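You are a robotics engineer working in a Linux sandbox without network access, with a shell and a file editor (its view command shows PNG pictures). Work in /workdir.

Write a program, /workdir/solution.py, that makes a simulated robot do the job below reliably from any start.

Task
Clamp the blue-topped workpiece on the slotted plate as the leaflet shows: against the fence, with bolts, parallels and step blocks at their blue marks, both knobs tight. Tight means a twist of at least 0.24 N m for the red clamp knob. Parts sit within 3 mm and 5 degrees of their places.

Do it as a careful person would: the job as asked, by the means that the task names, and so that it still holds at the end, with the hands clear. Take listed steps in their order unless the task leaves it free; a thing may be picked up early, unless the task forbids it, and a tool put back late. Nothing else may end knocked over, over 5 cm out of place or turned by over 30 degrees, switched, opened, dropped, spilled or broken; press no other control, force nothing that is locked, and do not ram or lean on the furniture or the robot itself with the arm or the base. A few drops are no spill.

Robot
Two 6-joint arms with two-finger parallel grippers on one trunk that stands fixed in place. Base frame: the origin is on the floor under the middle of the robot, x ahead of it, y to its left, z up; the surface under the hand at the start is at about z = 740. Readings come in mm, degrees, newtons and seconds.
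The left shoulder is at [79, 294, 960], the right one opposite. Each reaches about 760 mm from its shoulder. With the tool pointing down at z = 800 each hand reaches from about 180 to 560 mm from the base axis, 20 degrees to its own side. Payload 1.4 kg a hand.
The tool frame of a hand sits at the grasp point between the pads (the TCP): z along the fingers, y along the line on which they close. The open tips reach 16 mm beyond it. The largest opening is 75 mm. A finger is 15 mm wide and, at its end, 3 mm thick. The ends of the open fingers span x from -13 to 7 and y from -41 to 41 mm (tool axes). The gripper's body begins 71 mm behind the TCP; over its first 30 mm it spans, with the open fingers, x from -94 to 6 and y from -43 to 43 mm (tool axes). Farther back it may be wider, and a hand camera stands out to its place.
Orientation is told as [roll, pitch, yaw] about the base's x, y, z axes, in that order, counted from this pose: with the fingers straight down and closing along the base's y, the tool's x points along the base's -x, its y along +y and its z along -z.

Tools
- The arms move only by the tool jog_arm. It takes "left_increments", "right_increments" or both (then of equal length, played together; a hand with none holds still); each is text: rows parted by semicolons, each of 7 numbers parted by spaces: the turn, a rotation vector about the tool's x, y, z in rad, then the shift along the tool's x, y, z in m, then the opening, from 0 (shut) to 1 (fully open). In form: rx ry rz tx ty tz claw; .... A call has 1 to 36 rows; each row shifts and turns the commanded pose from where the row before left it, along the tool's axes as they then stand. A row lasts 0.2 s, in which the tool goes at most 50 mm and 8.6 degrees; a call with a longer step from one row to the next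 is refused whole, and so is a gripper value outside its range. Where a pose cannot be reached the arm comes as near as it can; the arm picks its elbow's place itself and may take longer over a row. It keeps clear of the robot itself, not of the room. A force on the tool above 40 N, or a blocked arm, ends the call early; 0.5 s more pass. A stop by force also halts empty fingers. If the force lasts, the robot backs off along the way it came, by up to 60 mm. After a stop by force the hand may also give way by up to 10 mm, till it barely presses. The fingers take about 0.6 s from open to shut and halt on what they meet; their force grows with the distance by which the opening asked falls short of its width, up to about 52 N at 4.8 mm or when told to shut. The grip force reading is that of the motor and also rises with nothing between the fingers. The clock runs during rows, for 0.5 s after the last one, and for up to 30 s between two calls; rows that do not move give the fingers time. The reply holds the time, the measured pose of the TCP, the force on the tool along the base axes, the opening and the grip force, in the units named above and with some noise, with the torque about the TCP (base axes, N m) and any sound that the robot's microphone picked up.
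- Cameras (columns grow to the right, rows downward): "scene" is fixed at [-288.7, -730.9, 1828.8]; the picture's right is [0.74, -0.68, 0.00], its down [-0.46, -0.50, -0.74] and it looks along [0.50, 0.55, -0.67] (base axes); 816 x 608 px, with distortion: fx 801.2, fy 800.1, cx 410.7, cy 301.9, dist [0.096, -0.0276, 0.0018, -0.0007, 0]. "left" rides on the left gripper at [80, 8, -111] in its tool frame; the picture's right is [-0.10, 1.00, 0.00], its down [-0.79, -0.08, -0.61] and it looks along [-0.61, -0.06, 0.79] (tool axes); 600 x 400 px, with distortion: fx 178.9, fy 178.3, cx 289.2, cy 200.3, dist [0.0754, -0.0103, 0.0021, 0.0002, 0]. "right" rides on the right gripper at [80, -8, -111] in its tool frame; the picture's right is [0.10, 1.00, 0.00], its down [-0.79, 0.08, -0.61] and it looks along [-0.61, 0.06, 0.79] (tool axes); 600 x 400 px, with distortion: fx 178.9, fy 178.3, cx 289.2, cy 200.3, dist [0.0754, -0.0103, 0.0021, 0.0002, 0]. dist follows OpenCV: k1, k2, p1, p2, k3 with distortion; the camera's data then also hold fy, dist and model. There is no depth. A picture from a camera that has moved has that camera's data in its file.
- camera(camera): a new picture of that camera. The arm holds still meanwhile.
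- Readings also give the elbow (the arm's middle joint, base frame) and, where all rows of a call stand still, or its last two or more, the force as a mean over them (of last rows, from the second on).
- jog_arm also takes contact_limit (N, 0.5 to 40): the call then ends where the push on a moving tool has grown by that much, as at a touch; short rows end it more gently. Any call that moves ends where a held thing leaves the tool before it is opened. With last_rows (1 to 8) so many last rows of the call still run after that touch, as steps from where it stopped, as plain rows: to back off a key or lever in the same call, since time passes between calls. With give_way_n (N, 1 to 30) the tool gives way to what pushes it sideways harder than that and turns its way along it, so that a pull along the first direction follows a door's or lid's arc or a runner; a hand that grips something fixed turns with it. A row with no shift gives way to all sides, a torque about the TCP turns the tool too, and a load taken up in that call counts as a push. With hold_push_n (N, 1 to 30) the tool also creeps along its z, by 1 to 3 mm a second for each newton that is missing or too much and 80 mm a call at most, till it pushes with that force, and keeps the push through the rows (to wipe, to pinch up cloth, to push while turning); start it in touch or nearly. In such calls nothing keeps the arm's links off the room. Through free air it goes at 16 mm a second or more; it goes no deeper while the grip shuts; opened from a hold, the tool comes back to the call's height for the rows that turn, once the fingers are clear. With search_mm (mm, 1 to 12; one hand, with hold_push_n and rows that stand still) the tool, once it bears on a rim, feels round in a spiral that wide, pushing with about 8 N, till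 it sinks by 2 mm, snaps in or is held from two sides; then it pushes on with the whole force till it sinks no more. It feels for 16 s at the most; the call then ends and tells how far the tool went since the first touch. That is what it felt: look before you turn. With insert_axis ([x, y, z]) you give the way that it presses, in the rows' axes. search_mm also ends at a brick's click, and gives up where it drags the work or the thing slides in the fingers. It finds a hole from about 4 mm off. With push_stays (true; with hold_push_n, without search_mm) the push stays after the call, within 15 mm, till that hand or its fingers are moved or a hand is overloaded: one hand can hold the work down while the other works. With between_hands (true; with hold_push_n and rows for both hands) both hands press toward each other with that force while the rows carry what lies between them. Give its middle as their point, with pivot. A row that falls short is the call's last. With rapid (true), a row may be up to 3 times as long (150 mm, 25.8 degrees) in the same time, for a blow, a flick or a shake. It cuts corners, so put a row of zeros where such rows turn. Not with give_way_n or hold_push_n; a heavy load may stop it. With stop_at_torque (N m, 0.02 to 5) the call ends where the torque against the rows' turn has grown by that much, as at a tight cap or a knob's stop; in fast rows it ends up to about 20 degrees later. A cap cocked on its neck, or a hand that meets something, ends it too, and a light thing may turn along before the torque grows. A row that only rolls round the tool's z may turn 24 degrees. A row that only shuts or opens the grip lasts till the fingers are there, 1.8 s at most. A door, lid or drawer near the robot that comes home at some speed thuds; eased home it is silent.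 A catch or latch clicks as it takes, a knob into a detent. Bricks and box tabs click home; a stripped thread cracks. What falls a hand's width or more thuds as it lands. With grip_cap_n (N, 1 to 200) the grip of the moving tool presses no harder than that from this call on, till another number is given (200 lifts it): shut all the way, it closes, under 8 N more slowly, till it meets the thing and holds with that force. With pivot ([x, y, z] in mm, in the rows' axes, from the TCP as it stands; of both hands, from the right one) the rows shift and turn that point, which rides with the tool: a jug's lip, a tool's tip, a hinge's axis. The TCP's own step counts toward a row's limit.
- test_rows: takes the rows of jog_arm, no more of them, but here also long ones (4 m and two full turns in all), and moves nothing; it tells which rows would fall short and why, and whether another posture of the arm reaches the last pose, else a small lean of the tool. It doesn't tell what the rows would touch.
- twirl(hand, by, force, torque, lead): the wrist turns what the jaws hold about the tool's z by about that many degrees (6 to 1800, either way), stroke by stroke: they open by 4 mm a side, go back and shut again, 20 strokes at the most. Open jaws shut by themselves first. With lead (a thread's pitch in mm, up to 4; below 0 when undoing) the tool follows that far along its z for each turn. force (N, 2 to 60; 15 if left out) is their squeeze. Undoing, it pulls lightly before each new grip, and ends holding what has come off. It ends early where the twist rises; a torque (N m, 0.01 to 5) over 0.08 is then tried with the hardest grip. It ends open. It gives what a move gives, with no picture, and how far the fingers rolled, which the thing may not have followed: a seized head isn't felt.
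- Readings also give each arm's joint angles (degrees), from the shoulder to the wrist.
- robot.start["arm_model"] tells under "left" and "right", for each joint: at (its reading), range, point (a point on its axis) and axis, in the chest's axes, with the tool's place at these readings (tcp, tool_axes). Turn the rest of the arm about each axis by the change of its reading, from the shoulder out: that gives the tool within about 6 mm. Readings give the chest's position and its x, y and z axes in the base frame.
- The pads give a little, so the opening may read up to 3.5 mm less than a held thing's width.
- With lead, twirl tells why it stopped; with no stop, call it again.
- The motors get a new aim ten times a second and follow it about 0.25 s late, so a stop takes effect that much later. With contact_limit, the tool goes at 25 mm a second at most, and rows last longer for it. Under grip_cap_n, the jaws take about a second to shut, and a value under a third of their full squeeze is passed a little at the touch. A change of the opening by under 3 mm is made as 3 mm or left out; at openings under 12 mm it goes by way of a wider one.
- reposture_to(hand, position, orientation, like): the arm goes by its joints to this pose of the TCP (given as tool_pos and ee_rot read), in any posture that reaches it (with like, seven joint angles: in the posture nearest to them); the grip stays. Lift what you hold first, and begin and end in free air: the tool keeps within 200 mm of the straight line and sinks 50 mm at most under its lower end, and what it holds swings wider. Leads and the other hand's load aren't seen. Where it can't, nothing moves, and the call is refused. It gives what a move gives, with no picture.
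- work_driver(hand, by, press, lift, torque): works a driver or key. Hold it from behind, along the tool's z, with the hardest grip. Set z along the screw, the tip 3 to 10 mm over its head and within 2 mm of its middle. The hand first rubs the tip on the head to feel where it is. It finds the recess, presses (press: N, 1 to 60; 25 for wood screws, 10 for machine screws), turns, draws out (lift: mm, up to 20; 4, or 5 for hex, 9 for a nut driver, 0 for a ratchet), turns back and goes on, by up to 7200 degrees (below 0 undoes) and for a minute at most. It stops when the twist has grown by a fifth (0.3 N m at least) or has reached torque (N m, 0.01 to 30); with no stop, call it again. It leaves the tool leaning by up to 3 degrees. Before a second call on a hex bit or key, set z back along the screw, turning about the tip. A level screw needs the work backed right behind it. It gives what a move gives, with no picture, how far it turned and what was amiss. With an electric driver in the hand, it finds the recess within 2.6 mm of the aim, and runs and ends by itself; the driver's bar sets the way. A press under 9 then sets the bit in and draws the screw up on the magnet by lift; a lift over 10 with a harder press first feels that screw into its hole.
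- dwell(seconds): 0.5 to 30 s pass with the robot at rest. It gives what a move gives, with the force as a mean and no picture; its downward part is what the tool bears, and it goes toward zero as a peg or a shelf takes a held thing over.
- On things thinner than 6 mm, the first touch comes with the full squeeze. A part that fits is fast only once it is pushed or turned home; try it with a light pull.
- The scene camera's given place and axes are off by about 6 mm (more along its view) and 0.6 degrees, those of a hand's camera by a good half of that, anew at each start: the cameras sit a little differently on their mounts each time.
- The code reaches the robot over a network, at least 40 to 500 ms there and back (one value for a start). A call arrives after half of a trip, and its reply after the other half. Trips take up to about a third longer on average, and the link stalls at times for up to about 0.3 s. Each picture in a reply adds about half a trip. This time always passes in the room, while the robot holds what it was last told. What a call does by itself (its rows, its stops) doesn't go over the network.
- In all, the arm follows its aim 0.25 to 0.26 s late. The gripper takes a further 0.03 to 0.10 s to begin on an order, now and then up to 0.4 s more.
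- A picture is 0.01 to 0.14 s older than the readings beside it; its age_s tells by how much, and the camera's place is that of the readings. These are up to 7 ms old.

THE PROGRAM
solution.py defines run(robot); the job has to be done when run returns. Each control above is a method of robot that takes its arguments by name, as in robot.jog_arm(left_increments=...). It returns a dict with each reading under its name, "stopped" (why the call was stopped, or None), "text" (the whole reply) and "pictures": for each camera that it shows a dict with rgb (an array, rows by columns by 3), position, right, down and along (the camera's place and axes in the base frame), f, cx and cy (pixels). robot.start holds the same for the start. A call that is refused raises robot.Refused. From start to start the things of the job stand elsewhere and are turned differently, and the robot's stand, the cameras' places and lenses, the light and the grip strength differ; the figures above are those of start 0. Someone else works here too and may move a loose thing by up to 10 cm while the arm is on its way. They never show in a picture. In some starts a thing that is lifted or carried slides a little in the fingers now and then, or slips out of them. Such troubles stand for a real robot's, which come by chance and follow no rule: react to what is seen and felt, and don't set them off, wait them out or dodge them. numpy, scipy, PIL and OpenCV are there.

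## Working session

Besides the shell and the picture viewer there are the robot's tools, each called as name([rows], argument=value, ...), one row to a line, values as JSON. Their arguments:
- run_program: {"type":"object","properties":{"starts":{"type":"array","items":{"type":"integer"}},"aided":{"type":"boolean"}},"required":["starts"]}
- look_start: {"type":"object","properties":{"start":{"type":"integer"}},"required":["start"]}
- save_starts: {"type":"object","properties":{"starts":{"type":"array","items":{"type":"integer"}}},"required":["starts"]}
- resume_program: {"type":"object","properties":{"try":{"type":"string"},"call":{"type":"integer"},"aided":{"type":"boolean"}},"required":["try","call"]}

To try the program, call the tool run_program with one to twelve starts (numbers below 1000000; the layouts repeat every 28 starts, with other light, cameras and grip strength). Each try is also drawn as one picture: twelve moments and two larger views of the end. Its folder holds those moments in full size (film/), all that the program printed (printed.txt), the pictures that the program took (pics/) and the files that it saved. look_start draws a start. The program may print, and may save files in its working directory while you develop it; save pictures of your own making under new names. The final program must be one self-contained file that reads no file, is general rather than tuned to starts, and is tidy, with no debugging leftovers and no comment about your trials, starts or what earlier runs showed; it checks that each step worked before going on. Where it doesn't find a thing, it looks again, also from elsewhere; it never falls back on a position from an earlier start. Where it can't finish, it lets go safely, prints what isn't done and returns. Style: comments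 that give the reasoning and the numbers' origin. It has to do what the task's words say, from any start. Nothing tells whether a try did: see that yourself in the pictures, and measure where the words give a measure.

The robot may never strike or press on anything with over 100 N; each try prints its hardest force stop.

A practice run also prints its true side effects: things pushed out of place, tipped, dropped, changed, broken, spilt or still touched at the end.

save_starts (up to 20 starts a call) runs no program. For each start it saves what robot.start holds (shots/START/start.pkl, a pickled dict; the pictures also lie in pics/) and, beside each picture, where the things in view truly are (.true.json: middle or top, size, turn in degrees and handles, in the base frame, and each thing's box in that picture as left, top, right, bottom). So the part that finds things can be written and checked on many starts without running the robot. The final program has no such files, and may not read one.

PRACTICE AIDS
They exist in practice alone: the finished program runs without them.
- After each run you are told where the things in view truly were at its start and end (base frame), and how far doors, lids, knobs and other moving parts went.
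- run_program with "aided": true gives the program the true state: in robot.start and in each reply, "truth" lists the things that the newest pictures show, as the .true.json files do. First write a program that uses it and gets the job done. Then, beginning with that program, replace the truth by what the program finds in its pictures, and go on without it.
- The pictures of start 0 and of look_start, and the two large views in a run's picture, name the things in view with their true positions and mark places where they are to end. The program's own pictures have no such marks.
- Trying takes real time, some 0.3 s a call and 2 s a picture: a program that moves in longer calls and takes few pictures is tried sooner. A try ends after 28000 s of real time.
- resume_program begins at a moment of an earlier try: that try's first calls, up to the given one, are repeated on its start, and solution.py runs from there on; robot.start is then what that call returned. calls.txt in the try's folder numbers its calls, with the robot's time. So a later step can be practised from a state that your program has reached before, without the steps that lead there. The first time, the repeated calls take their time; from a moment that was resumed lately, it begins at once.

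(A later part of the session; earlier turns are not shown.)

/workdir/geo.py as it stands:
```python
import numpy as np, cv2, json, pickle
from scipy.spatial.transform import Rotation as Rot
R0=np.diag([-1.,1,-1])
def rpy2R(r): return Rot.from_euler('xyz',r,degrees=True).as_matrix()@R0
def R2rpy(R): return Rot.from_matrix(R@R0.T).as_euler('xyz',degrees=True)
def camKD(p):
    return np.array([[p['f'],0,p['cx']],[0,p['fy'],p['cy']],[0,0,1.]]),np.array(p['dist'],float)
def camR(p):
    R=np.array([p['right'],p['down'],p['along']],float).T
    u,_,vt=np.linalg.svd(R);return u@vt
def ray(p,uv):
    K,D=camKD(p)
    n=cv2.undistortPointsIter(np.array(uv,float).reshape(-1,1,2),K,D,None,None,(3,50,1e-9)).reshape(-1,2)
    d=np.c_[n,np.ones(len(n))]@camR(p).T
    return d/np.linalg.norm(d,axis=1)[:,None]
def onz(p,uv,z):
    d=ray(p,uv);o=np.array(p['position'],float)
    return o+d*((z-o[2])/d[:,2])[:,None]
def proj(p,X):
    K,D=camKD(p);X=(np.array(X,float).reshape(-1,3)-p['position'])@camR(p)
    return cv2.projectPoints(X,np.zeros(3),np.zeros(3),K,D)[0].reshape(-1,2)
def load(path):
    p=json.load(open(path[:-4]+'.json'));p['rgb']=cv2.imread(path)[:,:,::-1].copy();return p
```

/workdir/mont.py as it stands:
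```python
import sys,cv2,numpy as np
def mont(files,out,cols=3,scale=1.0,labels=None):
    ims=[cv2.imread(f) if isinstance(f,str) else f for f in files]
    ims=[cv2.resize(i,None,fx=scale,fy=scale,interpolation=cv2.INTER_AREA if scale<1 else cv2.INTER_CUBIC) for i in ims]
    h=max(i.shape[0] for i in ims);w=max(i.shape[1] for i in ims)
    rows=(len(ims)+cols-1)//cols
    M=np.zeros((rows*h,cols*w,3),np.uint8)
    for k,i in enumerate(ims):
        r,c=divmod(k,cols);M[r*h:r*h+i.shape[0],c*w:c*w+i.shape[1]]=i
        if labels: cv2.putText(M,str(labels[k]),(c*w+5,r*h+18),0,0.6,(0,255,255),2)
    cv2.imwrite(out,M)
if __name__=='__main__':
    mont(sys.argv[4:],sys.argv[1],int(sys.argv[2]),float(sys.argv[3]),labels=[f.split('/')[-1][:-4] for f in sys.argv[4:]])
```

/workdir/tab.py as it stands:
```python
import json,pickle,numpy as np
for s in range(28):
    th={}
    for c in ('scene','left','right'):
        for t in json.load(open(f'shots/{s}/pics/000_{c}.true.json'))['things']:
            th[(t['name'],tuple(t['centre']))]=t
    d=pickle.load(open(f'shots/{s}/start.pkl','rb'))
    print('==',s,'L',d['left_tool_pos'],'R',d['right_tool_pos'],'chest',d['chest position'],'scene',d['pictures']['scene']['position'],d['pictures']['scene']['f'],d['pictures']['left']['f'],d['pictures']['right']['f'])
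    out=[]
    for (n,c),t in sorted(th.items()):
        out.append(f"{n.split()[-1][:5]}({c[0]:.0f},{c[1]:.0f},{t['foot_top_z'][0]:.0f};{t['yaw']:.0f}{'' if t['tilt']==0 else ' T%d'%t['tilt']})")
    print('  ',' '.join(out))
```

```bash
cd /workdir; ls runs/004_start0 runs/004_start0/*/ ; head -40 runs/004_start0/printed.txt; head -12 runs/004_start0/calls.txt
```

```text
runs/004_start0:
calls.txt
film
film.png
pics
printed.txt
solution.py

runs/004_start0/film/:
00_0s.png
01_6s.png
02_6s.png
03_12s.png
04_18s.png
05_18s.png
06_24s.png
07_24s.png
08_31s.png
09_36s.png
10_36s.png
11_41s.png

runs/004_start0/pics/:
000_left.json
000_left.png
000_right.json
000_right.png
000_scene.json
000_scene.png
002_left.json
002_left.png
004_left.json
004_left.png
007_left.json
007_left.png
009_left.json
009_left.png
011_left.json
011_left.png
014_left.json
014_left.png
016_left.json
016_left.png
020_left.json
020_left.png
022_left.json
022_left.png
025_left.json
025_left.png
027_left.json
027_left.png
031_left.json
031_left.png
033_left.json
033_left.png
035_left.json
035_left.png
038_left.json
038_left.png
left cmd [400. 150. 950.] [0. 0. 0.] err [-0.5  3.4  1.2] [-0.1 -0.6 -0.1] F [-7.9, 4.3, -3.8] w 75.0 None t 1.4
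time_s: 1.4
left_tool_pos: [399.5, 153.4, 951.2]
left_ee_rot: [-0.1, -0.6, -0.1]
left_force: [-7.9, 4.3, -3.8]
left_wrist_torque: [0.0, -0.09, -0.08]
left_grip_width: 75.0
left_gripper_force: 0.2
left_joint angles: [21.0, 31.0, 0.0, 71.6, 76.9, 90.1, 20.9]
left_elbow: [204.9, 243.8, 1186.0]
right_tool_pos: [279.7, -439.6, 990.9]
right_ee_rot: [-0.7, -0.1, -0.2]
right_force: [0.1, -0.3, 0.5]
right_wrist_torque: [-0.01, 0.03, 0.01]
right_grip_width: 75.0
right_gripper_force: 0.0
right_joint angles: [-27.5, 5.3, 0.0, 96.5, 77.7, 90.6, -27.3]
right_elbow: [100.1, -321.0, 1223.0]
left joints allow a turn about the tool's z of: [140.0, -100.0]
chest position: [-0.0, -0.0, 960.2]
chest axes: [[1.0, 0.0, 0.0], [0.0, 1.0, 0.0], [0.0, 0.0, 1.0]] dict_keys(['stopped', 'text', 'time_s', 'left_tool_pos', 'left_ee_rot', 'left_force', 'left_wrist_torque', 'left_grip_width', 'left_gripper_force', 'left_joint angles', 'left_elbow', 'right_tool_pos', 'right_ee_rot', 'right_force', 'right_wrist_torque', 'right_grip_width', 'right_gripper_force', 'right_joint angles', 'right_elbow', "left joints allow a turn about the tool's z of", 'chest position', 'chest axes', 'pictures']) []
left cmd [420. 100. 860.] [  0. -20.   0.] err [-0.4  1.3 -2.8] [-0.1  0.7 -0.1] F [6.9, -3.7, -0.3] w 75.0 None t 3.6
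taken dict_keys(['stopped', 'text', 'taken', 'pictures'])
left cmd [560. 100. 980.] [  0. -50.   0.] err [-4.9  0.1  1.2] [-0.5  0.3 -0.2] F [-4.0, 1.7, -1.3] w 75.0 None t 6.2
left cmd [ 690.  220. 1000.] [  0. -55.   0.] err [-2.7 -1.6  6.3] [-0.1 -0.9  0.5] F [-8.4, 1.7, -1.1] w 75.0 None t 8.9
left cmd [ 690.  120. 1000.] [  0. -55.   0.] err [-1.   0.9 10.5] [-0.6 -1.5 -0.3] F [-9.9, 3.5, -2.8] w 75.0 None t 11.1
left cmd [ 690.   20. 1000.] [  0. -55.   0.] err [-2.9 91.2  1.6] [-0.3 -0.5 -0.3] F [-4.2, 2.7, -1.7] w 75.0 None t 12.9
left cmd [ 690.  -60. 1000.] [  0. -55.   0.] err [ -4.3 166.9   3. ] [-0.3 -0.6 -0.3] F [-2.1, 0.3, 0.2] w 75.0 None t 14.7
left cmd [560. 100. 980.] [  0. -50.   0.] err [  0.5 165.8  -0.4] [-0.1 -0.3  0.2] F [3.2, -0.5, 0.9] w 75.0 None t 17.8
left cmd [650. 220. 910.] [  0. -55.   0.] err [ -6.3 167.3   2.2] [-0.1  0.2  0.2] F [-11.4, -2.0, -0.4] w 75.0 None t 19.8
left cmd [650. 120. 910.] [  0. -55.   0.] err [ -3.4 169.4  -7.6] [ 0.   0.9 -0.2] F [10.3, 0.0, -0.3] w 75.0 None t 22.1
left cmd [650.  20. 910.] [  0. -55.   0.] err [ -3.2 169.1   8.6] [-0.3 -1.1 -0.3] F [-3.9, 1.3, 1.8] w 75.0 None t 24.2
left cmd [650. -60. 910.] [  0. -55.   0.] err [ -2.2 166.3   6.5] [-0.3 -0.6 -0.5] F [-9.0, 4.9, -1.3] w 75.0 None t 26.3
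left cmd [560. 100. 980.] [  0. -50.   0.] err [ -1.4 163.7  -2.9] [-0.1 -0.3  0.3] F [0.9, -0.5, -0.6] w 75.0 None t 28.9
left cmd [610. 220. 850.] [  0. -55.   0.] err [ -6.6 164.9  -0.9] [-0.4  0.6  0.3] F [-7.3, -3.2, 1.3] w 75.0 None t 30.9
left cmd [610. 120. 850.] [  0. -55.   0.] err [ -5.4 168.   -7.6] [-0.2  1.  -0.2] F [7.6, 0.4, -2.5] w 75.0 None t 33.2
left cmd [610.  20. 850.] [  0. -55.   0.] err [ -2.2 168.4   8.6] [-0.5 -1.  -0.2] F [-7.5, 2.1, 0.5] w 75.0 None t 35.5
left cmd [610. -60. 850.] [  0. -55.   0.] err [ -3.4 167.2   6.6] [-0.5 -0.6 -0.2] F [-8.0, 3.9, 0.6] w 75.0 None t 37.6
left cmd [560. 100. 980.] [  0. -50.   0.] err [ -6.2 167.3 -13.2] [0.3 1.1 0.5] F [1.1, -0.9, -2.6] w 75.0 None t 40.5
1 1.4 s jog_arm
2 1.8 s camera
3 3.6 s jog_arm
4 4.0 s camera
5 6.2 s jog_arm
6 6.7 s camera
7 8.9 s jog_arm
8 9.3 s camera
9 11.1 s jog_arm
10 11.5 s camera
11 12.9 s jog_arm
12 13.4 s camera
```

View /workdir/runs/004_start0/film.png

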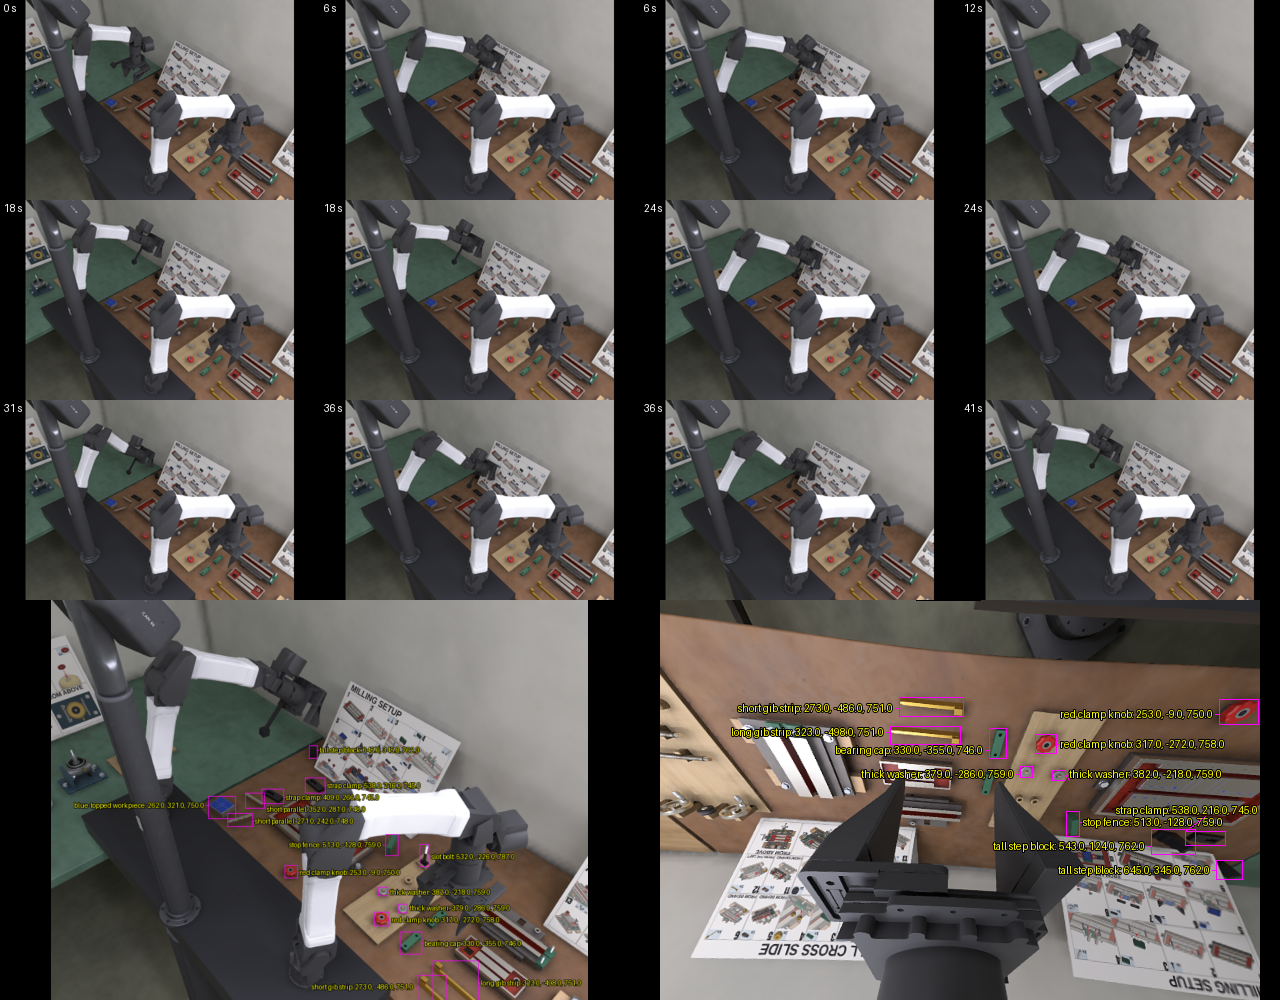

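```bash
cd /workdir; python3 -c "
from mont import *
import glob
f=sorted(glob.glob('runs/004_start0/pics/0*_left.png'))[1:]
mont([cv2.imread(x)[::-1,::-1].copy() for x in f],'tmp/m1.png',3,1,[x[-12:-9] for x in f])
"
```

```text
(no output)
```

View /workdir/tmp/m1.png

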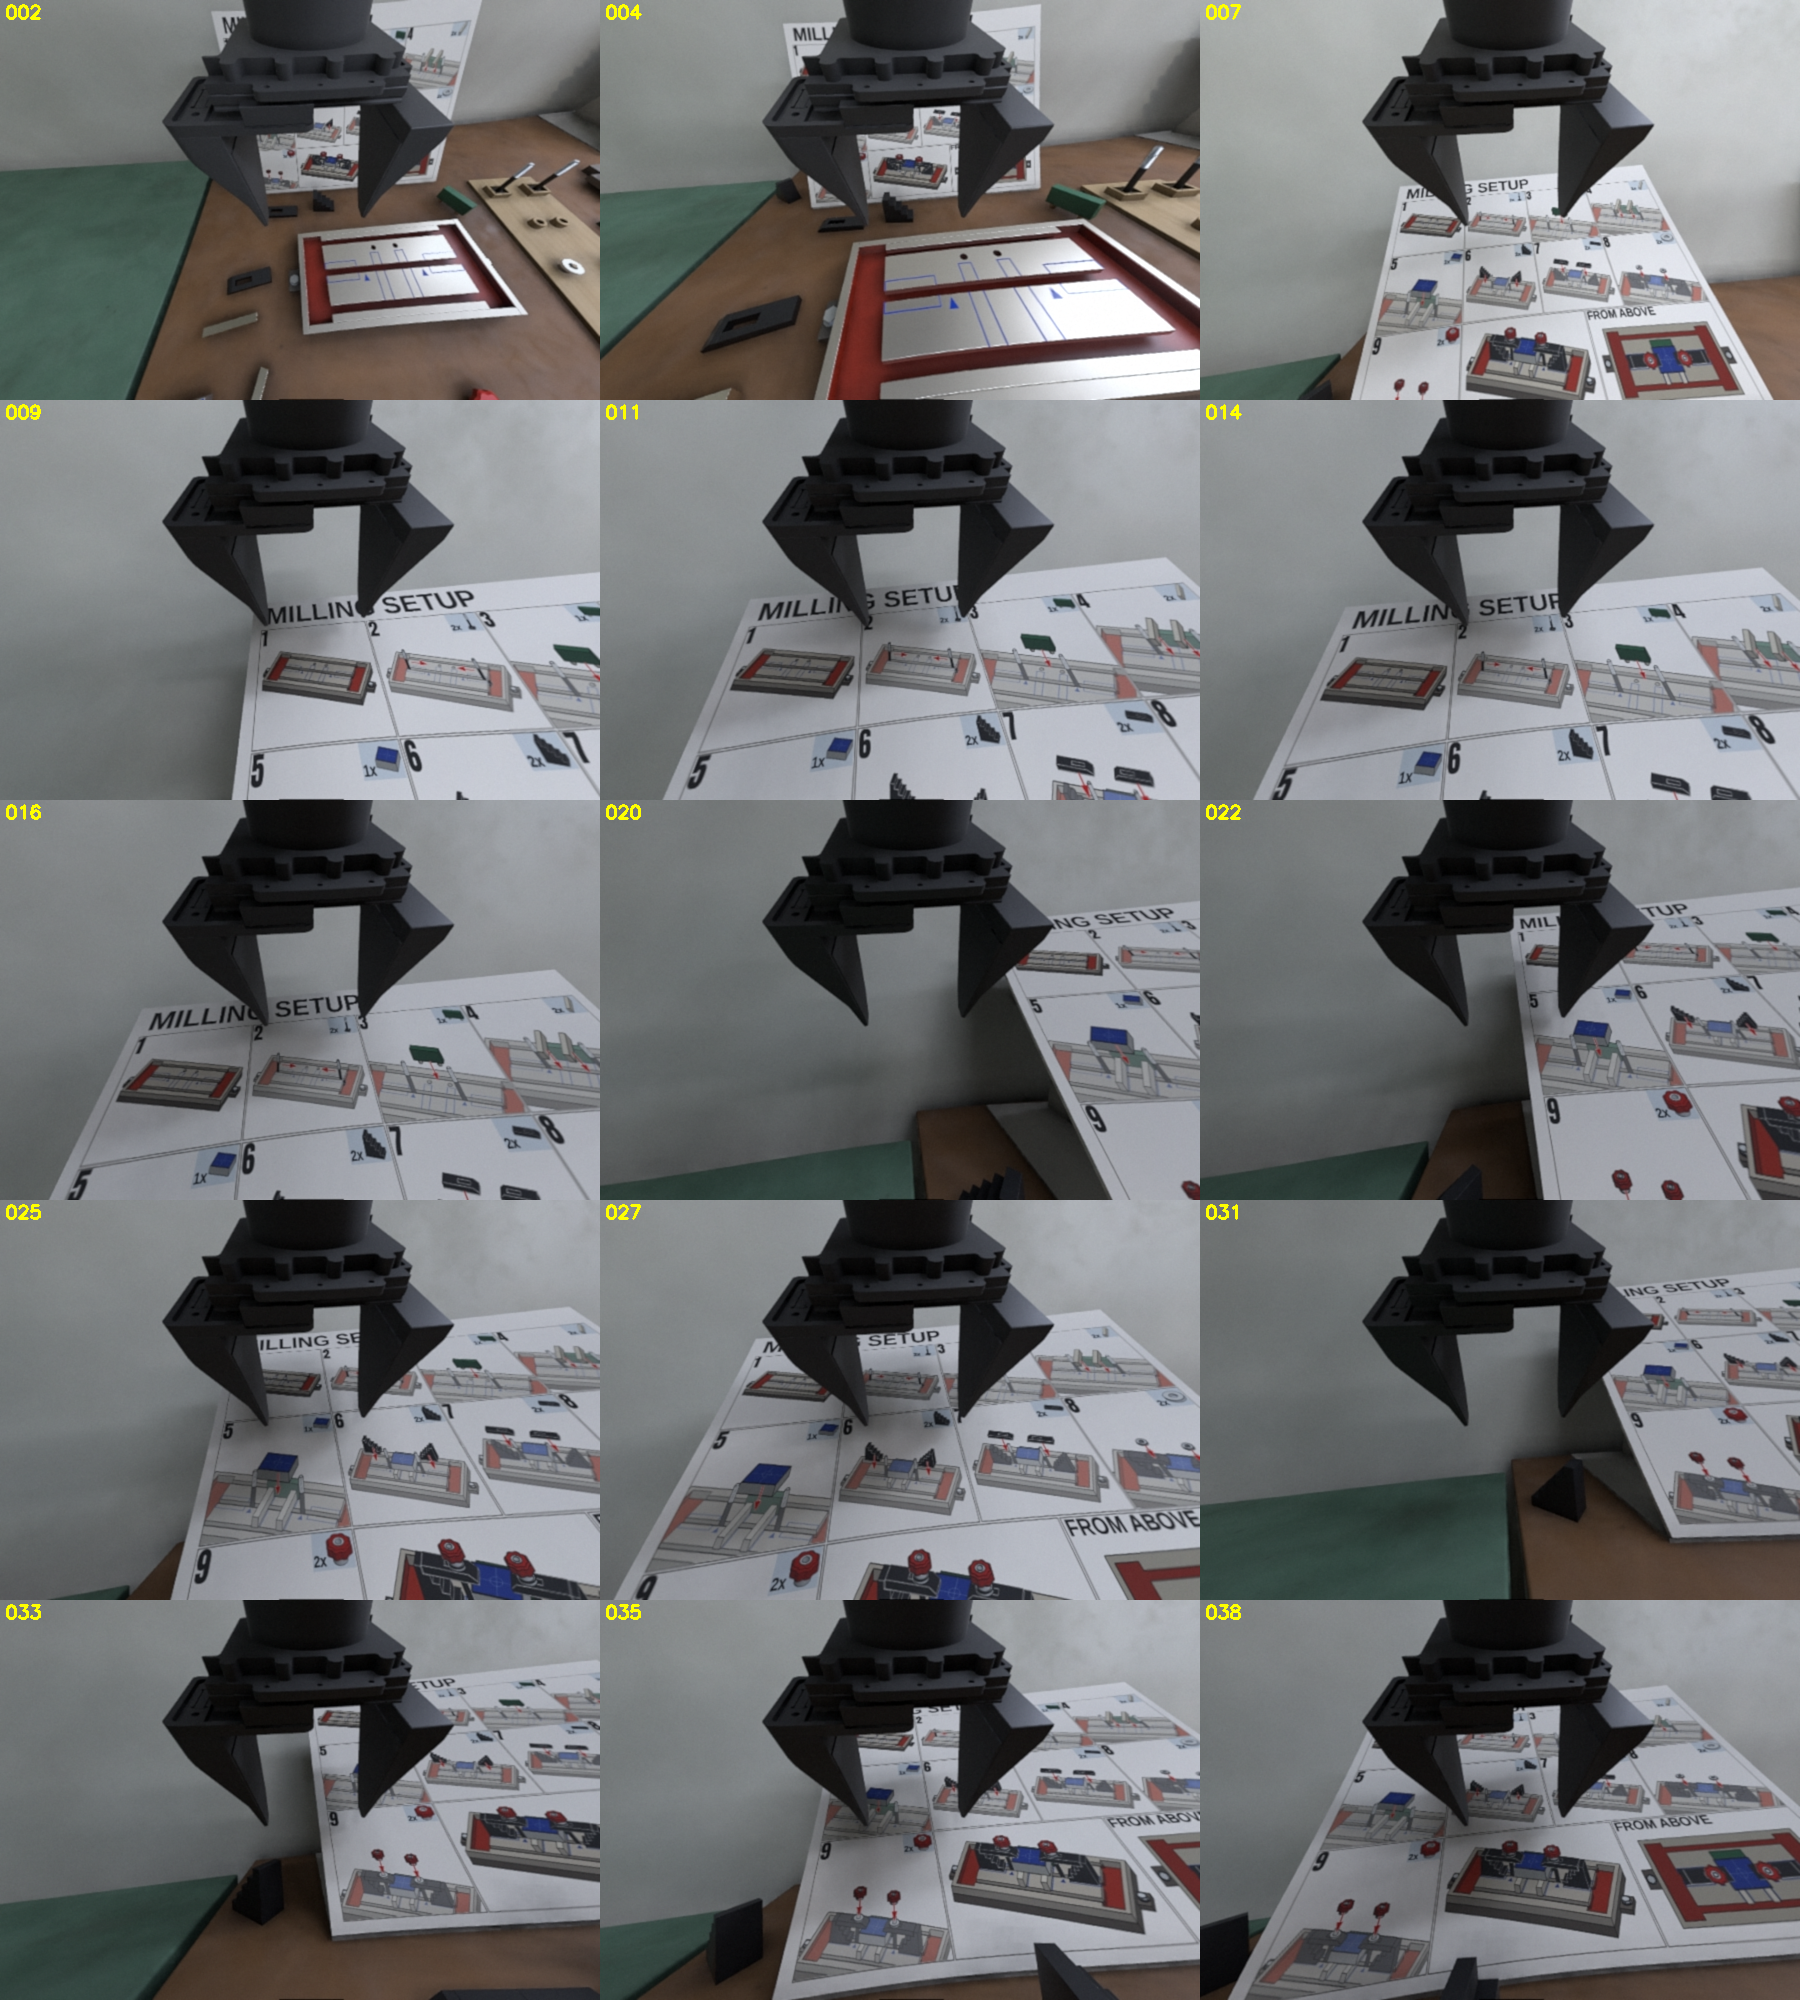

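```bash
cd /workdir
cat > kin.py <<'E'
import numpy as np
from scipy.spatial.transform import Rotation as Rot
R0=np.diag([-1.,1,-1])
PAR=np.array([20.,264,245,60,73.9,166.6,43.3,960,60,300,0,0])
def rx(a):c,s=np.cos(a),np.sin(a);return np.array([[1,0,0],[0,c,-s],[0,s,c]])
def ry(a):c,s=np.cos(a),np.sin(a);return np.array([[c,0,s],[0,1,0],[-s,0,c]])
def rz(a):c,s=np.cos(a),np.sin(a);return np.array([[c,-s,0],[s,c,0],[0,0,1]])
def fk(q,sg,P=PAR):
    a,l1,l2,o2,l3,l4,ox,z0,bx,by,o3,o4=P
    q=np.radians(q)
    R=rz(-sg*q[0]);p=np.array([bx,sg*by,z0])+R@[a,0,0]
    R=R@ry(q[1]);p=p+R@[0,0,l1]
    R=R@ry(q[2]);p=p+R@[-o2,0,l2]
    R=R@ry(q[3]);p=p+R@[o3,0,l3]
    R=R@rx(SG[0]*sg*(q[4]-np.pi/2));R=R@rz(SG[1]*sg*q[5])
    return p+R@[ox,o4,l4],R
SG=[1,1]
E
python3 - <<'E'
import pickle,numpy as np,kin
from geo import *
from scipy.optimize import least_squares
for sg in ((1,1),(1,-1),(-1,1),(-1,-1)):
  kin.SG[:]=sg
  E=[]
  for s in range(28):
    d=pickle.load(open(f'shots/{s}/start.pkl','rb'))
    for side,g in (('left',1),('right',-1)):
        q=np.array(d[side+'_joint angles'])[[0,1,3,4,5,6]]
        p,R=kin.fk(q,g);E.append([*(p-d[side+'_tool_pos']),*np.degrees(Rot.from_matrix(R@rpy2R(d[side+'_ee_rot']).T).as_rotvec())])
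  E=np.array(E);print(sg,E.mean(0).round(2),E.std(0).round(2))
E
```

```text
(1, 1) [21.6  -4.41 -0.22 -0.27 -0.46  2.53] [13.02 35.63  0.2   0.95  0.39 58.44]
(1, -1) [ 1.66 -0.93 -0.47 -0.32 -0.33  0.01] [1.11 2.48 0.34 0.84 0.4  0.04]
(-1, 1) [20.64 -3.49 -0.47  0.07 -0.46  2.53] [12.77 33.89  0.34  0.34  0.39 58.44]
(-1, -1) [ 0.7  -0.01 -0.22 -0.01 -0.    0.01] [0.25 0.19 0.2  0.05 0.05 0.04]
```

```bash
cd /workdir; cat > lib0.py <<'E'
import numpy as np, cv2, pickle, time
from scipy.spatial.transform import Rotation as Rot
R0=np.diag([-1.,1,-1])
def rpy2R(r): return Rot.from_euler('xyz',r,degrees=True).as_matrix()@R0
def R2rpy(R): return Rot.from_matrix(R@R0.T).as_euler('xyz',degrees=True)
np.set_printoptions(precision=2,suppress=True,linewidth=200)
def rx(a):c,s=np.cos(a),np.sin(a);return np.array([[1,0,0],[0,c,-s],[0,s,c]])
def ry(a):c,s=np.cos(a),np.sin(a);return np.array([[c,0,s],[0,1,0],[-s,0,c]])
def rz(a):c,s=np.cos(a),np.sin(a);return np.array([[c,-s,0],[s,c,0],[0,0,1]])
L3,L4,OX=73.9,166.4,44.0
def fk(q,sg):
    q=np.radians(q)
    R=rz(-sg*q[0]);p=np.array([60,sg*300,960])+R@[20,0,0]
    R=R@ry(q[1]);p=p+R@[0,0,264]
    R=R@ry(q[2]);p=p+R@[-60,0,245]
    R=R@ry(q[3]);p=p+R@[0,0,L3]
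    R=R@rx(-sg*(q[4]-np.pi/2))@rz(-sg*q[5])
    return p+R@[OX,0,L4],R
LO=np.array([-148,-88,15,-88,2,-118.]);HI=np.array([173,118,175,88,178,118.])
def ik(p,R,sg):
    W=p-R@[OX,0,L4]-[60,sg*300,960]
    psi=np.arctan2(W[1],W[0]);M=rz(-psi)@R
    b=-np.arcsin(M[1,2]);th=np.arctan2(M[0,2],M[2,2])%(2*np.pi);g=np.arctan2(M[1,0],M[1,1])
    r=np.hypot(W[0],W[1])-20-L3*np.sin(th);z=W[2]-L3*np.cos(th)
    l2=np.hypot(245,60);c=(r*r+z*z-264**2-l2**2)/(2*264*l2)
    if abs(c)>1: return None
    e=np.arccos(c);a=np.arctan2(r,z)-np.arctan2(l2*np.sin(e),264+l2*c);e+=np.arctan2(60,245)
    q=np.degrees([-sg*psi,a,e,th-a-e,np.pi/2-sg*b,-sg*g])
    return q if (q>LO).all() and (q<HI).all() else None
LOG=[]
def strip(r): return {k:v for k,v in r.items() if k!='pictures'}
class Arm:
    def __init__(s,robot,side):
        s.r=robot;s.side=side;s.sg=1 if side=='left' else -1;s.last=robot.start;s.sync();s.g=min(1,robot.start[side+'_grip_width']/75)
    def meas(s):
        return np.array(s.last[s.side+'_tool_pos'],float),rpy2R(s.last[s.side+'_ee_rot'])
    def q(s): return np.array(s.last[s.side+'_joint angles'])[[0,1,3,4,5,6]]
    def sync(s): s.p,s.R=s.meas()
    def path(s,poses,**kw):
        rows=[]
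        for p,R in poses:
            rows.append([*Rot.from_matrix(s.R.T@R).as_rotvec(),*(s.R.T@(p-s.p)/1000),s.g]);s.p,s.R=p,R
        for k in range(0,len(rows),36):
            txt='; '.join(' '.join('%.7f'%x for x in r) for r in rows[k:k+36])
            s.last=s.r.jog_arm(**{s.side+'_increments':txt},**kw)
        LOG.append(dict(side=s.side,poses=poses,kw=kw,r=strip(s.last)))
        return s.last
    def line(s,p,R,v=40,w=7,frm=None):
        p0,Ra=frm or (s.p,s.R)
        rv=Rot.from_matrix(Ra.T@R).as_rotvec()
        n=max(1,int(np.ceil(max(np.linalg.norm(p-p0)/v,np.degrees(np.linalg.norm(rv))/w))))
        return [(p0+(p-p0)*k/n,Ra@Rot.from_rotvec(rv*k/n).as_matrix()) for k in range(1,n+1)]
    def rep(s,tag=''):
        m=s.meas();qc=ik(s.p,s.R,s.sg);qm=ik(*m,s.sg)
        print(tag,s.side[0],s.p.round(0),R2rpy(s.R).round(0),'e',m[0]-s.p,'dq',None if qc is None or qm is None else qm-qc,'F',s.last[s.side+'_force'],'w',s.last[s.side+'_grip_width'],s.last['stopped'] or '',s.last['time_s'])
    def go(s,p,rpy=None,g=None,v=40,w=7,R=None,**kw):
        p=np.array(p,float)
        if R is None: R=s.R if rpy is None else rpy2R(rpy)
        if g is not None: s.g=g
        P=s.line(p,R,v,w)
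        if any(ik(a,b,s.sg) is None for a,b in P): print('UNREACHABLE',p,R2rpy(R));return None
        s.path(P,**kw);s.rep()
        return s.last
    def pic(s,cam=None):
        r=s.r.camera(camera=cam or s.side);p=r['pictures'][cam or s.side]
        LOG.append(dict(side=s.side,pic={k:v for k,v in p.items() if k!='rgb'},r=strip(s.last),truth=r.get('truth')))
        return p
def save(): pickle.dump(LOG,open('log.pkl','wb'))
E
cat lib0.py > solution.py; cat >> solution.py <<'E'
def run(robot):
    L=Arm(robot,'left')
    L.go([400,150,950],[0,0,0])
    L.go([430,130,830],[0,-10,0])
    L.last=robot.dwell(seconds=2);L.rep('dwell')
    p0=L.p.copy()
    for ax in (2,0,1):
        for d in (2,2,2,4,4,-2,-2,-2,-4,-4,-4,-4):
            p=L.p.copy();p[ax]+=d;L.go(p)
        L.go(p0)
    # dither tests
    for tgt in ([430,130,830],[400,180,850],[450,100,830],[400,100,840]):
      for amp,n in ((1.5,6),(1.0,8)):
        L.go([420,140,880]);L.go(tgt)
        q=ik(L.p,L.R,1)
        A=np.array([0.6,1,1,1,1,1])*amp
        L.path([fk(q+A*(1-k/n)*(-1)**k,1) for k in range(n+1)]);L.rep('dither %s %s'%(amp,n))
    L.go([420,140,880]);L.go(p0,v=5);L.go([420,140,880],v=5)
    save()
E
```

```text
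(no output)
```

run_program(starts=[1])

```text
start 1: the program ran to its end; ended at 86 s after 69 calls; force stops 0; side effects: none; picture: runs/005_start1/film.png
truly, at the start (base frame, mm): stop fence middle [597.0, -270.0, 759.0], turned 64.0 degrees; blue-topped workpiece middle [292.0, 365.0, 750.0], turned -88.0 degrees; slot bolt middle [586.0, -125.0, 787.0], turned -91.0 degrees; short parallel middle [381.0, 279.0, 748.0], turned -87.0 degrees; tall step block middle [669.0, 318.0, 762.0], turned -158.0 degrees; strap clamp middle [586.0, 256.0, 745.0], turned -54.0 degrees; thick washer middle [436.0, -122.0, 759.0], turned -91.0 degrees; slot bolt middle [585.0, -193.0, 787.0], turned -91.0 degrees; short parallel middle [401.0, 373.0, 748.0], turned -160.0 degrees; tall step block middle [672.0, 385.0, 762.0], turned 18.0 degrees; strap clamp middle [606.0, 343.0, 745.0], turned -91.0 degrees; thick washer middle [435.0, -190.0, 759.0], turned -91.0 degrees; red clamp knob middle [291.0, -142.0, 750.0], turned -163.0 degrees; red clamp knob middle [296.0, -272.0, 750.0], turned 35.0 degrees; short gib strip middle [323.0, -436.0, 751.0], turned 0.0 degrees; long gib strip middle [373.0, -448.0, 751.0], turned 0.0 degrees
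truly, at the end (base frame, mm): stop fence middle [597.0, -270.0, 759.0], turned 64.0 degrees; blue-topped workpiece middle [292.0, 365.0, 750.0], turned -88.0 degrees; slot bolt middle [586.0, -125.0, 787.0], turned -91.0 degrees; short parallel middle [381.0, 279.0, 748.0], turned -87.0 degrees; tall step block middle [669.0, 318.0, 762.0], turned -158.0 degrees; strap clamp middle [586.0, 256.0, 745.0], turned -54.0 degrees; thick washer middle [436.0, -122.0, 759.0], turned -91.0 degrees; slot bolt middle [585.0, -193.0, 787.0], turned -91.0 degrees; short parallel middle [401.0, 373.0, 748.0], turned -160.0 degrees; tall step block middle [672.0, 385.0, 762.0], turned 18.0 degrees; strap clamp middle [606.0, 343.0, 745.0], turned -91.0 degrees; thick washer middle [435.0, -190.0, 759.0], turned -91.0 degrees; red clamp knob middle [291.0, -142.0, 750.0], turned -163.0 degrees; red clamp knob middle [296.0, -272.0, 750.0], turned 35.0 degrees; short gib strip middle [323.0, -436.0, 751.0], turned 0.0 degrees; long gib strip middle [373.0, -448.0, 751.0], turned 0.0 degrees
180. 850.] [ -0. -10.   0.] e [-1.8  1.5 -1.3] dq [-0.14  0.03  0.28  0.08 -0.07 -0.22] F [-0.9, -0.8, 0.3] w 74.9  55.8
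 l [420. 140. 880.] [ -0. -10.   0.] e [0.  2.3 2.2] dq [-0.45 -0.67  0.52 -0.26 -0.48 -0.57] F [-6.7, 3.4, -1.8] w 74.9  56.9
 l [400. 180. 850.] [ -0. -10.   0.] e [ 0.3 -0.7 -2. ] dq [ 0.09  0.74 -0.6   0.41  0.06  0.22] F [6.8, -2.8, -0.4] w 74.9  58.1
dither 1.0 8 l [400. 180. 850.] [ -0. -10.   0.] e [-0.5  0.7 -2.3] dq [-0.08  0.34  0.08 -0.1  -0.01 -0.06] F [0.4, 0.6, -0.9] w 74.9  60.5
 l [420. 140. 880.] [ -0. -10.   0.] e [-1.3  3.2  0.7] dq [-0.52 -0.84  1.13 -0.61 -0.51 -0.53] F [-7.3, 4.5, -0.8] w 74.9  61.7
 l [450. 100. 830.] [ -0. -10.   0.] e [-1.7  4.   4.8] dq [-0.54 -1.01  0.63  0.43 -0.59 -0.63] F [-8.3, 3.9, -0.5] w 74.9  62.8
dither 1.5 6 l [450. 100. 830.] [ -0. -10.   0.] e [ 0.1  1.5 -0.1] dq [-0.16  0.    0.02  0.1   0.02 -0.15] F [-2.8, 1.1, 0.3] w 74.9  64.9
 l [420. 140. 880.] [ -0. -10.   0.] e [ 2.2 -0.8 -2.1] dq [ 0.1   0.44 -0.2  -0.43  0.33  0.19] F [5.8, -2.7, 0.1] w 74.9  66.0
 l [450. 100. 830.] [ -0. -10.   0.] e [-3.4  4.8  2.9] dq [-0.34 -1.05  1.13  0.23 -0.03 -0.5 ] F [-6.9, 2.9, -0.4] w 74.9  67.2
dither 1.0 8 l [450. 100. 830.] [  0. -10.   0.] e [-1.   1.6  0.8] dq [-0.09 -0.38  0.48 -0.06  0.08 -0.09] F [-6.8, 3.0, 0.1] w 74.9  69.7
 l [420. 140. 880.] [  0. -10.   0.] e [ 5.8 -0.3 -0.7] dq [-0.19  0.92 -1.26  0.02  0.27  0.09] F [5.9, -3.4, -0.1] w 74.9  70.8
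 l [400. 100. 840.] [  0. -10.   0.] e [5.4 0.8 6.5] dq [-0.56 -0.37 -0.99  0.49 -0.33 -0.62] F [0.7, 0.3, 2.1] w 74.9  71.9
dither 1.5 6 l [400. 100. 840.] [  0. -10.   0.] e [-1.7  1.8 -3.6] dq [-0.09  0.14  0.66 -0.45  0.02 -0.06] F [-0.7, 1.0, -1.9] w 74.9  74.0
 l [420. 140. 880.] [  0. -10.   0.] e [-2.6  2.9 -9.8] dq [-0.11  0.76  1.14 -0.89  0.35  0.16] F [1.5, -1.8, -2.6] w 74.9  75.1
 l [400. 100. 840.] [  0. -10.   0.] e [3.4 0.1 5.9] dq [-0.39 -0.76 -0.2  -0.06 -0.41 -0.37] F [0.2, 0.8, 2.7] w 74.9  76.2
dither 1.0 8 l [400. 100. 840.] [  0. -10.   0.] e [-1.   1.6 -0.8] dq [-0.1  -0.04  0.26  0.05  0.08  0.02] F [-0.2, 0.2, -0.1] w 74.9  78.7
 l [420. 140. 880.] [  0. -10.   0.] e [-2.4  2.1 -7.2] dq [-0.    0.41  1.06 -0.76  0.39  0.24] F [-1.1, -0.6, -2.9] w 74.9  79.8
 l [430. 130. 830.] [  0. -10.   0.] e [2.6 2.8 6.3] dq [-0.31 -0.98  0.07  0.1   0.41 -0.27] F [0.8, 0.4, 1.1] w 74.9  82.7
 l [420. 140. 880.] [  0. -10.   0.] e [-1.5  0.7 -8.5] dq [ 0.15  0.92  0.59 -0.65  0.46  0.4 ] F [3.6, -1.5, -2.6] w 74.9  85.7
```

```bash
cd /workdir; ls runs/005_start1; head -52 runs/005_start1/printed.txt | cut -c1-150 | sed 's/\[ *-\?0\. -10\. *0\.\]//'
```

```text
calls.txt
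film
film.png
log.pkl
pics
printed.txt
solution.py
 l [400. 150. 950.] [-0.  0. -0.] e [-1.5  2.5 -0.2] dq [-0.24 -1.17  1.77 -1.14 -0.01 -0.34] F [-8.5, 4.4, -2.3] w 74.9  2.6
 l [430. 130. 830.]  e [ 2.1 -0.6  7.3] dq [-0.18 -0.98 -0.15  0.19 -0.41 -0.34] F [-3.4, 2.4, 1.7] w 74.9  4.1
dwell l [430. 130. 830.]  e [ 2.1 -0.8  7. ] dq [-0.15 -0.94 -0.15  0.15 -0.41 -0.31] F [-0.3, 1.1, 2.1] w 74.9  6.8
 l [430. 130. 832.]  e [ 2.  -0.8  5.1] dq [-0.15 -0.79  0.07 -0.22 -0.41 -0.31] F [-1.0, 0.5, 0.6] w 74.9  7.7
 l [430. 130. 834.]  e [ 1.7 -0.5  3.1] dq [-0.18 -0.62  0.28 -0.51 -0.45 -0.34] F [-0.6, 0.8, 0.1] w 74.9  8.6
 l [430. 130. 836.]  e [ 0.8 -0.1  1. ] dq [-0.18 -0.45  0.52 -0.69 -0.45 -0.42] F [-1.8, 1.8, -0.5] w 74.9  9.5
 l [430. 130. 840.]  e [-2.1  1.  -2.6] dq [-0.16 -0.13  0.86 -0.6  -0.45 -0.35] F [-2.7, 1.4, -0.5] w 74.9  10.4
 l [430. 130. 844.]  e [-2.5  1.4 -4.1] dq [-0.2   0.15  0.76 -0.47 -0.48 -0.37] F [-2.1, 1.2, -2.2] w 74.9  11.3
 l [430. 130. 842.]  e [-2.4  1.5 -2.3] dq [-0.22  0.02  0.54 -0.12 -0.49 -0.38] F [-0.5, 1.4, -0.3] w 74.9  12.2
 l [430. 130. 840.]  e [-1.3  1.2 -0.6] dq [-0.23 -0.16  0.42 -0.13 -0.46 -0.41] F [1.5, 0.6, 1.0] w 74.9  13.2
 l [430. 130. 838.]  e [-1.2  1.2  1.3] dq [-0.24 -0.29  0.18  0.24 -0.46 -0.42] F [-1.7, -0.1, 0.3] w 74.9  14.1
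 l [430. 130. 834.]  e [ 2.  -0.3  4.8] dq [-0.21 -0.61 -0.16  0.05 -0.4  -0.35] F [1.3, -1.0, 1.6] w 74.9  15.0
 l [430. 130. 830.]  e [ 2.7 -0.7  5.8] dq [-0.21 -0.65 -0.33  0.13 -0.46 -0.37] F [1.9, -0.5, 1.7] w 74.9  15.9
 l [430. 130. 826.]  e [ 2.3 -0.7  6.2] dq [-0.17 -0.66 -0.42  0.36 -0.4  -0.32] F [0.7, 0.4, 1.5] w 74.9  16.8
 l [430. 130. 822.]  e [ 2.3 -1.2  6.1] dq [-0.13 -0.74 -0.26  0.15 -0.46 -0.38] F [-3.6, 2.0, 0.4] w 74.9  17.8
 l [430. 130. 830.]  e [-1.1  0.7 -1.3] dq [-0.16 -0.09  0.48 -0.35 -0.41 -0.35] F [-1.6, 1.3, -1.8] w 74.9  18.7
 l [432. 130. 830.]  e [-1.5  0.9  0.3] dq [-0.19 -0.44  0.67 -0.32 -0.45 -0.29] F [-3.5, 1.6, -0.9] w 74.9  19.6
 l [434. 130. 830.]  e [-1.  -0.3  2. ] dq [-0.04 -0.75  0.77 -0.51 -0.36 -0.17] F [-6.4, 2.3, -1.1] w 74.9  20.5
 l [436. 130. 830.]  e [-1.1  0.   1.4] dq [-0.07 -0.74  0.91 -0.65 -0.35 -0.1 ] F [-7.7, 3.2, -0.3] w 74.9  21.4
 l [440. 130. 830.]  e [-1.7 -1.2  1.8] dq [ 0.12 -0.88  1.05 -0.73 -0.28  0.08] F [-5.6, 2.8, -0.1] w 74.9  22.3
 l [444. 130. 830.]  e [-1.6 -1.8  2.2] dq [ 0.19 -0.84  0.9  -0.61 -0.27  0.15] F [-7.3, 2.5, 0.0] w 74.9  23.2
 l [442. 130. 830.]  e [ 0.4 -1.9  2.4] dq [ 0.06 -0.5   0.27 -0.37 -0.39  0.02] F [-0.7, -0.1, 0.4] w 74.9  24.1
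 l [440. 130. 830.]  e [ 2.  -2.1  2.2] dq [ 0.04 -0.12 -0.33 -0.12 -0.3  -0.  ] F [2.2, -1.4, 1.5] w 74.9  24.9
 l [438. 130. 830.]  e [ 1.1 -1.2  0.3] dq [-0.02  0.19 -0.38  0.07 -0.29 -0.12] F [4.3, -1.6, 0.1] w 74.9  25.9
 l [434. 130. 830.]  e [-0.5  0.8 -4. ] dq [-0.19  0.84 -0.41  0.29 -0.37 -0.34] F [7.1, -4.9, -0.5] w 74.9  26.8
 l [430. 130. 830.]  e [-0.3  1.2 -4.1] dq [-0.25  0.85 -0.4   0.25 -0.4  -0.5 ] F [5.3, -1.0, -1.7] w 74.9  27.7
 l [426. 130. 830.]  e [ 0.1  1.8 -4.4] dq [-0.37  0.98 -0.53  0.33 -0.46 -0.61] F [5.8, -2.0, -0.3] w 74.9  28.6
 l [422. 130. 830.]  e [ 0.   2.4 -5. ] dq [-0.46  0.85 -0.15 -0.06 -0.53 -0.71] F [6.5, -2.9, -0.7] w 74.9  29.5
 l [430. 130. 830.]  e [-2.3  1.   0. ] dq [-0.16 -0.57  0.96 -0.48 -0.45 -0.26] F [-4.6, 1.3, -0.5] w 74.9  30.4
 l [430. 132. 830.]  e [-1.7 -0.4  0.1] dq [-0.02 -0.35  0.57 -0.29 -0.41 -0.02] F [-1.5, -0.3, 0.5] w 74.9  31.3
 l [430. 134. 830.]  e [-1.6 -2.1  0.1] dq [ 0.19 -0.19  0.3  -0.16 -0.38  0.18] F [-2.6, 0.6, -0.3] w 74.9  32.2
 l [430. 136. 830.]  e [-0.6 -1.8  0.1] dq [ 0.13  0.01 -0.03  0.01 -0.29  0.13] F [3.2, -0.6, -0.4] w 74.9  33.1
 l [430. 140. 830.]  e [-0.9 -1.8 -1.5] dq [ 0.15  0.29 -0.1   0.02 -0.27  0.17] F [0.0, -1.3, -0.4] w 74.9  34.0
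 l [430. 144. 830.]  e [-1.  -0.6 -2.9] dq [ 0.05  0.52 -0.14  0.09 -0.18  0.08] F [3.3, -1.8, -1.0] w 74.9  34.9
 l [430. 142. 830.]  e [-1.1  0.7 -3. ] dq [-0.11  0.41  0.07 -0.03 -0.22 -0.17] F [1.9, -0.6, -1.6] w 74.9  35.8
 l [430. 140. 830.]  e [-1.6  1.7 -3.1] dq [-0.2   0.25  0.37 -0.18 -0.25 -0.37] F [0.3, 0.5, -0.6] w 74.9  36.7
 l [430. 138. 830.]  e [-1.9  2.8 -3.1] dq [-0.33  0.1   0.61 -0.28 -0.27 -0.49] F [-0.7, 0.2, -0.4] w 74.9  37.6
 l [430. 134. 830.]  e [-3.1  2.8 -2.9] dq [-0.28 -0.26  1.16 -0.61 -0.34 -0.55] F [-5.7, 3.1, -1.6] w 74.9  38.5
 l [430. 130. 830.]  e [-0.6  1.4  0.1] dq [-0.27 -0.45  0.74 -0.57 -0.4  -0.48] F [-7.0, 3.8, 0.0] w 74.9  39.4
 l [430. 126. 830.]  e [0.2 1.5 2.2] dq [-0.32 -0.7   0.63 -0.45 -0.42 -0.55] F [-7.6, 4.0, 0.0] w 74.9  40.3
 l [430. 122. 830.]  e [-0.9  1.3  1.7] dq [-0.25 -0.77  0.88 -0.54 -0.46 -0.57] F [-3.3, 3.3, 0.7] w 74.9  41.2
 l [430. 130. 830.]  e [-0.1 -4.5  1.8] dq [ 0.42 -0.12 -0.24 -0.01 -0.34  0.19] F [2.4, -1.9, 1.8] w 74.9  42.1
 l [420. 140. 880.]  e [-4.5 -0.3 -8.7] dq [ 0.2   0.59  1.16 -0.74 -0.19  0.17] F [-0.6, -0.3, -1.8] w 74.9  43.2
 l [430. 130. 830.]  e [2.2 0.1 5.7] dq [-0.19 -0.82 -0.04 -0.02 -0.25 -0.45] F [-0.3, 0.1, 2.5] w 74.9  44.4
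dither 1.5 6 l [430. 130. 830.] [ -0. -10.  -0.] e [-1.3  0.6 -2.2] dq [ 0.04  0.13  0.33 -0.19  0.11  0.05] F [-0.8, 1.7, -1.2] w 74.9  46.5
 l [420. 140. 880.] [ -0. -10.  -0.] e [-2.7  0.3 -6.4] dq [ 0.16  0.68  0.46 -0.19  0.19  0.32] F [-1.2, 0.1, -3.0] w 74.9  47.7
 l [430. 130. 830.] [ -0. -10.  -0.] e [1.  2.1 6.7] dq [-0.24 -0.97 -0.05  0.53  0.16 -0.27] F [-2.6, 1.8, 2.4] w 74.9  48.8
dither 1.0 8 l [430. 130. 830.]  e [-0.5  1.   1.4] dq [-0.09 -0.3   0.16  0.13 -0.03 -0.19] F [-4.2, 1.2, -0.2] w 74.9  51.5
 l [420. 140. 880.]  e [-2.5 -0.4 -6.7] dq [ 0.21  0.77  0.41 -0.26  0.09  0.26] F [-3.4, 0.2, -2.7] w 74.9  52.6
 l [400. 180. 850.]  e [ 1.5 -0.9 -2.2] dq [ 0.22  1.18 -1.22  0.81  0.41  0.26] F [6.0, -1.9, -0.4] w 74.9  53.7
dither 1.5 6 l [400. 180. 850.]  e [-1.8  1.5 -1.3] dq [-0.14  0.03  0.28  0.08 -0.07 -0.22] F [-0.9, -0.8, 0.3] w 74.9  55.8
 l [420. 140. 880.]  e [0.  2.3 2.2] dq [-0.45 -0.67  0.52 -0.26 -0.48 -0.57] F [-6.7, 3.4, -1.8] w 74.9  56.9
```

```bash
cd /workdir; cat >> lib0.py <<'E'
def cam_in_tool(sg):
    a=np.array([-0.6108,-0.06*sg,0.79]);r=np.array([-0.0985*sg,0.995,0]);a/=np.linalg.norm(a);r-=a*(a@r);r/=np.linalg.norm(r)
    return np.array([80,8*sg,-111.]),np.c_[r,np.cross(a,r),a]
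HULL=np.array([[7,41,16],[7,-41,16],[-13,41,16],[-13,-41,16],[-94,60,-60],[-94,-60,-60],[6,75,-50],[6,-75,-50],[105,0,-111],[80,25,-90],[80,-25,-90],[100,0,-135],[-130,0,-200]])
def look_pose(sg,T,d,az,el,zmin,rng,xmax=640):
    best=None;c,Rc=cam_in_tool(sg);T=np.array(T,float)
    az,el=np.radians([az,el]);C=T+d*np.array([-np.cos(az)*np.cos(el),-np.sin(az)*np.cos(el),np.sin(el)])
    for pitch in range(0,-91,-5):
      for yaw in range(-150,151,10):
        R=rpy2R([0,pitch,yaw]);p=C-R@c;v=(T-C)@R@Rc
        if v[2]<=0: continue
        u=v[:2]/v[2]
        if not(abs(u[0])<0.9 and -0.75<u[1]<-0.3): continue
        H=p+HULL@R.T
        if H[:,2].min()<zmin or (H[:,0]-(H[:,2]-740)*0.59).max()>xmax: continue
        q=ik(p,R,sg)
        if q is None or q[2]<25 or (q<LO+4).any() or (q>HI-4).any(): continue
        cost=abs(u[0])+abs(u[1]+0.5)+abs(q[5])/200
        if best is None or cost<best[0]: best=(cost,p,R)
    return best and best[1:]
def jline(a,q0,q1):
    n=1
    while True:
        P=[fk(q0+(q1-q0)*k/n,a.sg) for k in range(n+1)]
        if all(np.linalg.norm(x[0]-y[0])<45 and np.degrees(Rot.from_matrix(x[1].T@y[1]).magnitude())<8 for x,y in zip(P,P[1:])): return P[1:]
        n+=1
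def hop(a,p,R,zs=870):
    def up(p,R):
        h=max(0,zs-(p+HULL@R.T)[:,2].min())
        for back in range(0,100,10):
            for hh in (h,h*.8,h*.6):
                q=ik(p+[-back,0,hh],R,a.sg)
                if q is not None and q[2]>18: return q
        return ik(p,R,a.sg)
    q=[ik(a.p,a.R,a.sg),up(a.p,a.R),up(p,R),ik(p,R,a.sg)]
    a.path(sum([jline(a,x,y) for x,y in zip(q,q[1:]) if abs(x-y).max()>1e-6],[]));a.rep()
E
cat lib0.py > solution.py; cat >> solution.py <<'E'
def run(robot):
    rng=np.random.default_rng(0)
    L=Arm(robot,'left');Rr=Arm(robot,'right')
    def shots(a,name,T,views,zmin):
        for d,az,el in views:
            for dd in (0,15,30,50):
                P=look_pose(a.sg,T,d+dd,az,el,zmin,rng)
                if P: break
            if P is None: print('none',name,d,az,el);continue
            hop(a,*P);a.pic();LOG[-1]['name']=name;print('PIC',name,d+dd,az,el)
    shots(L,'plate',[462,96,770],[(200,0,70),(160,-20,85),(150,-40,50),(150,-70,60),(150,0,40)],800)
    shots(L,'plateL',[470,200,770],[(80,0,70),(80,-60,60),(80,-90,40),(70,40,50)],800)
    shots(L,'plateM',[480,110,770],[(80,0,70),(80,-30,50)],800)
    shots(L,'strap',[586,256,745],[(80,0,60),(80,-50,40),(90,30,45)],800)
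    shots(L,'block',[669,350,762],[(120,0,40),(120,-40,40),(120,30,30)],800)
    shots(L,'par',[390,320,748],[(100,0,60),(80,40,40)],785)
    shots(L,'work',[292,365,750],[(90,0,70)],785)
    hop(L,np.array([300,420,950.]),R0)
    shots(Rr,'plate',[462,96,770],[(200,30,70),(150,60,50)],800)
    shots(Rr,'plateR',[470,-10,770],[(80,30,70),(80,90,40)],800)
    shots(Rr,'bolt',[586,-160,780],[(110,0,50),(110,60,50),(100,-20,30)],835)
    shots(Rr,'washer',[436,-156,760],[(70,0,60),(70,50,40)],790)
    shots(Rr,'fence',[597,-270,759],[(90,-26,30),(80,0,60),(100,-40,20)],790)
    shots(Rr,'knob',[296,-272,750],[(70,0,80),(80,30,55)],785)
    save()
E
```

```text
(no output)
```

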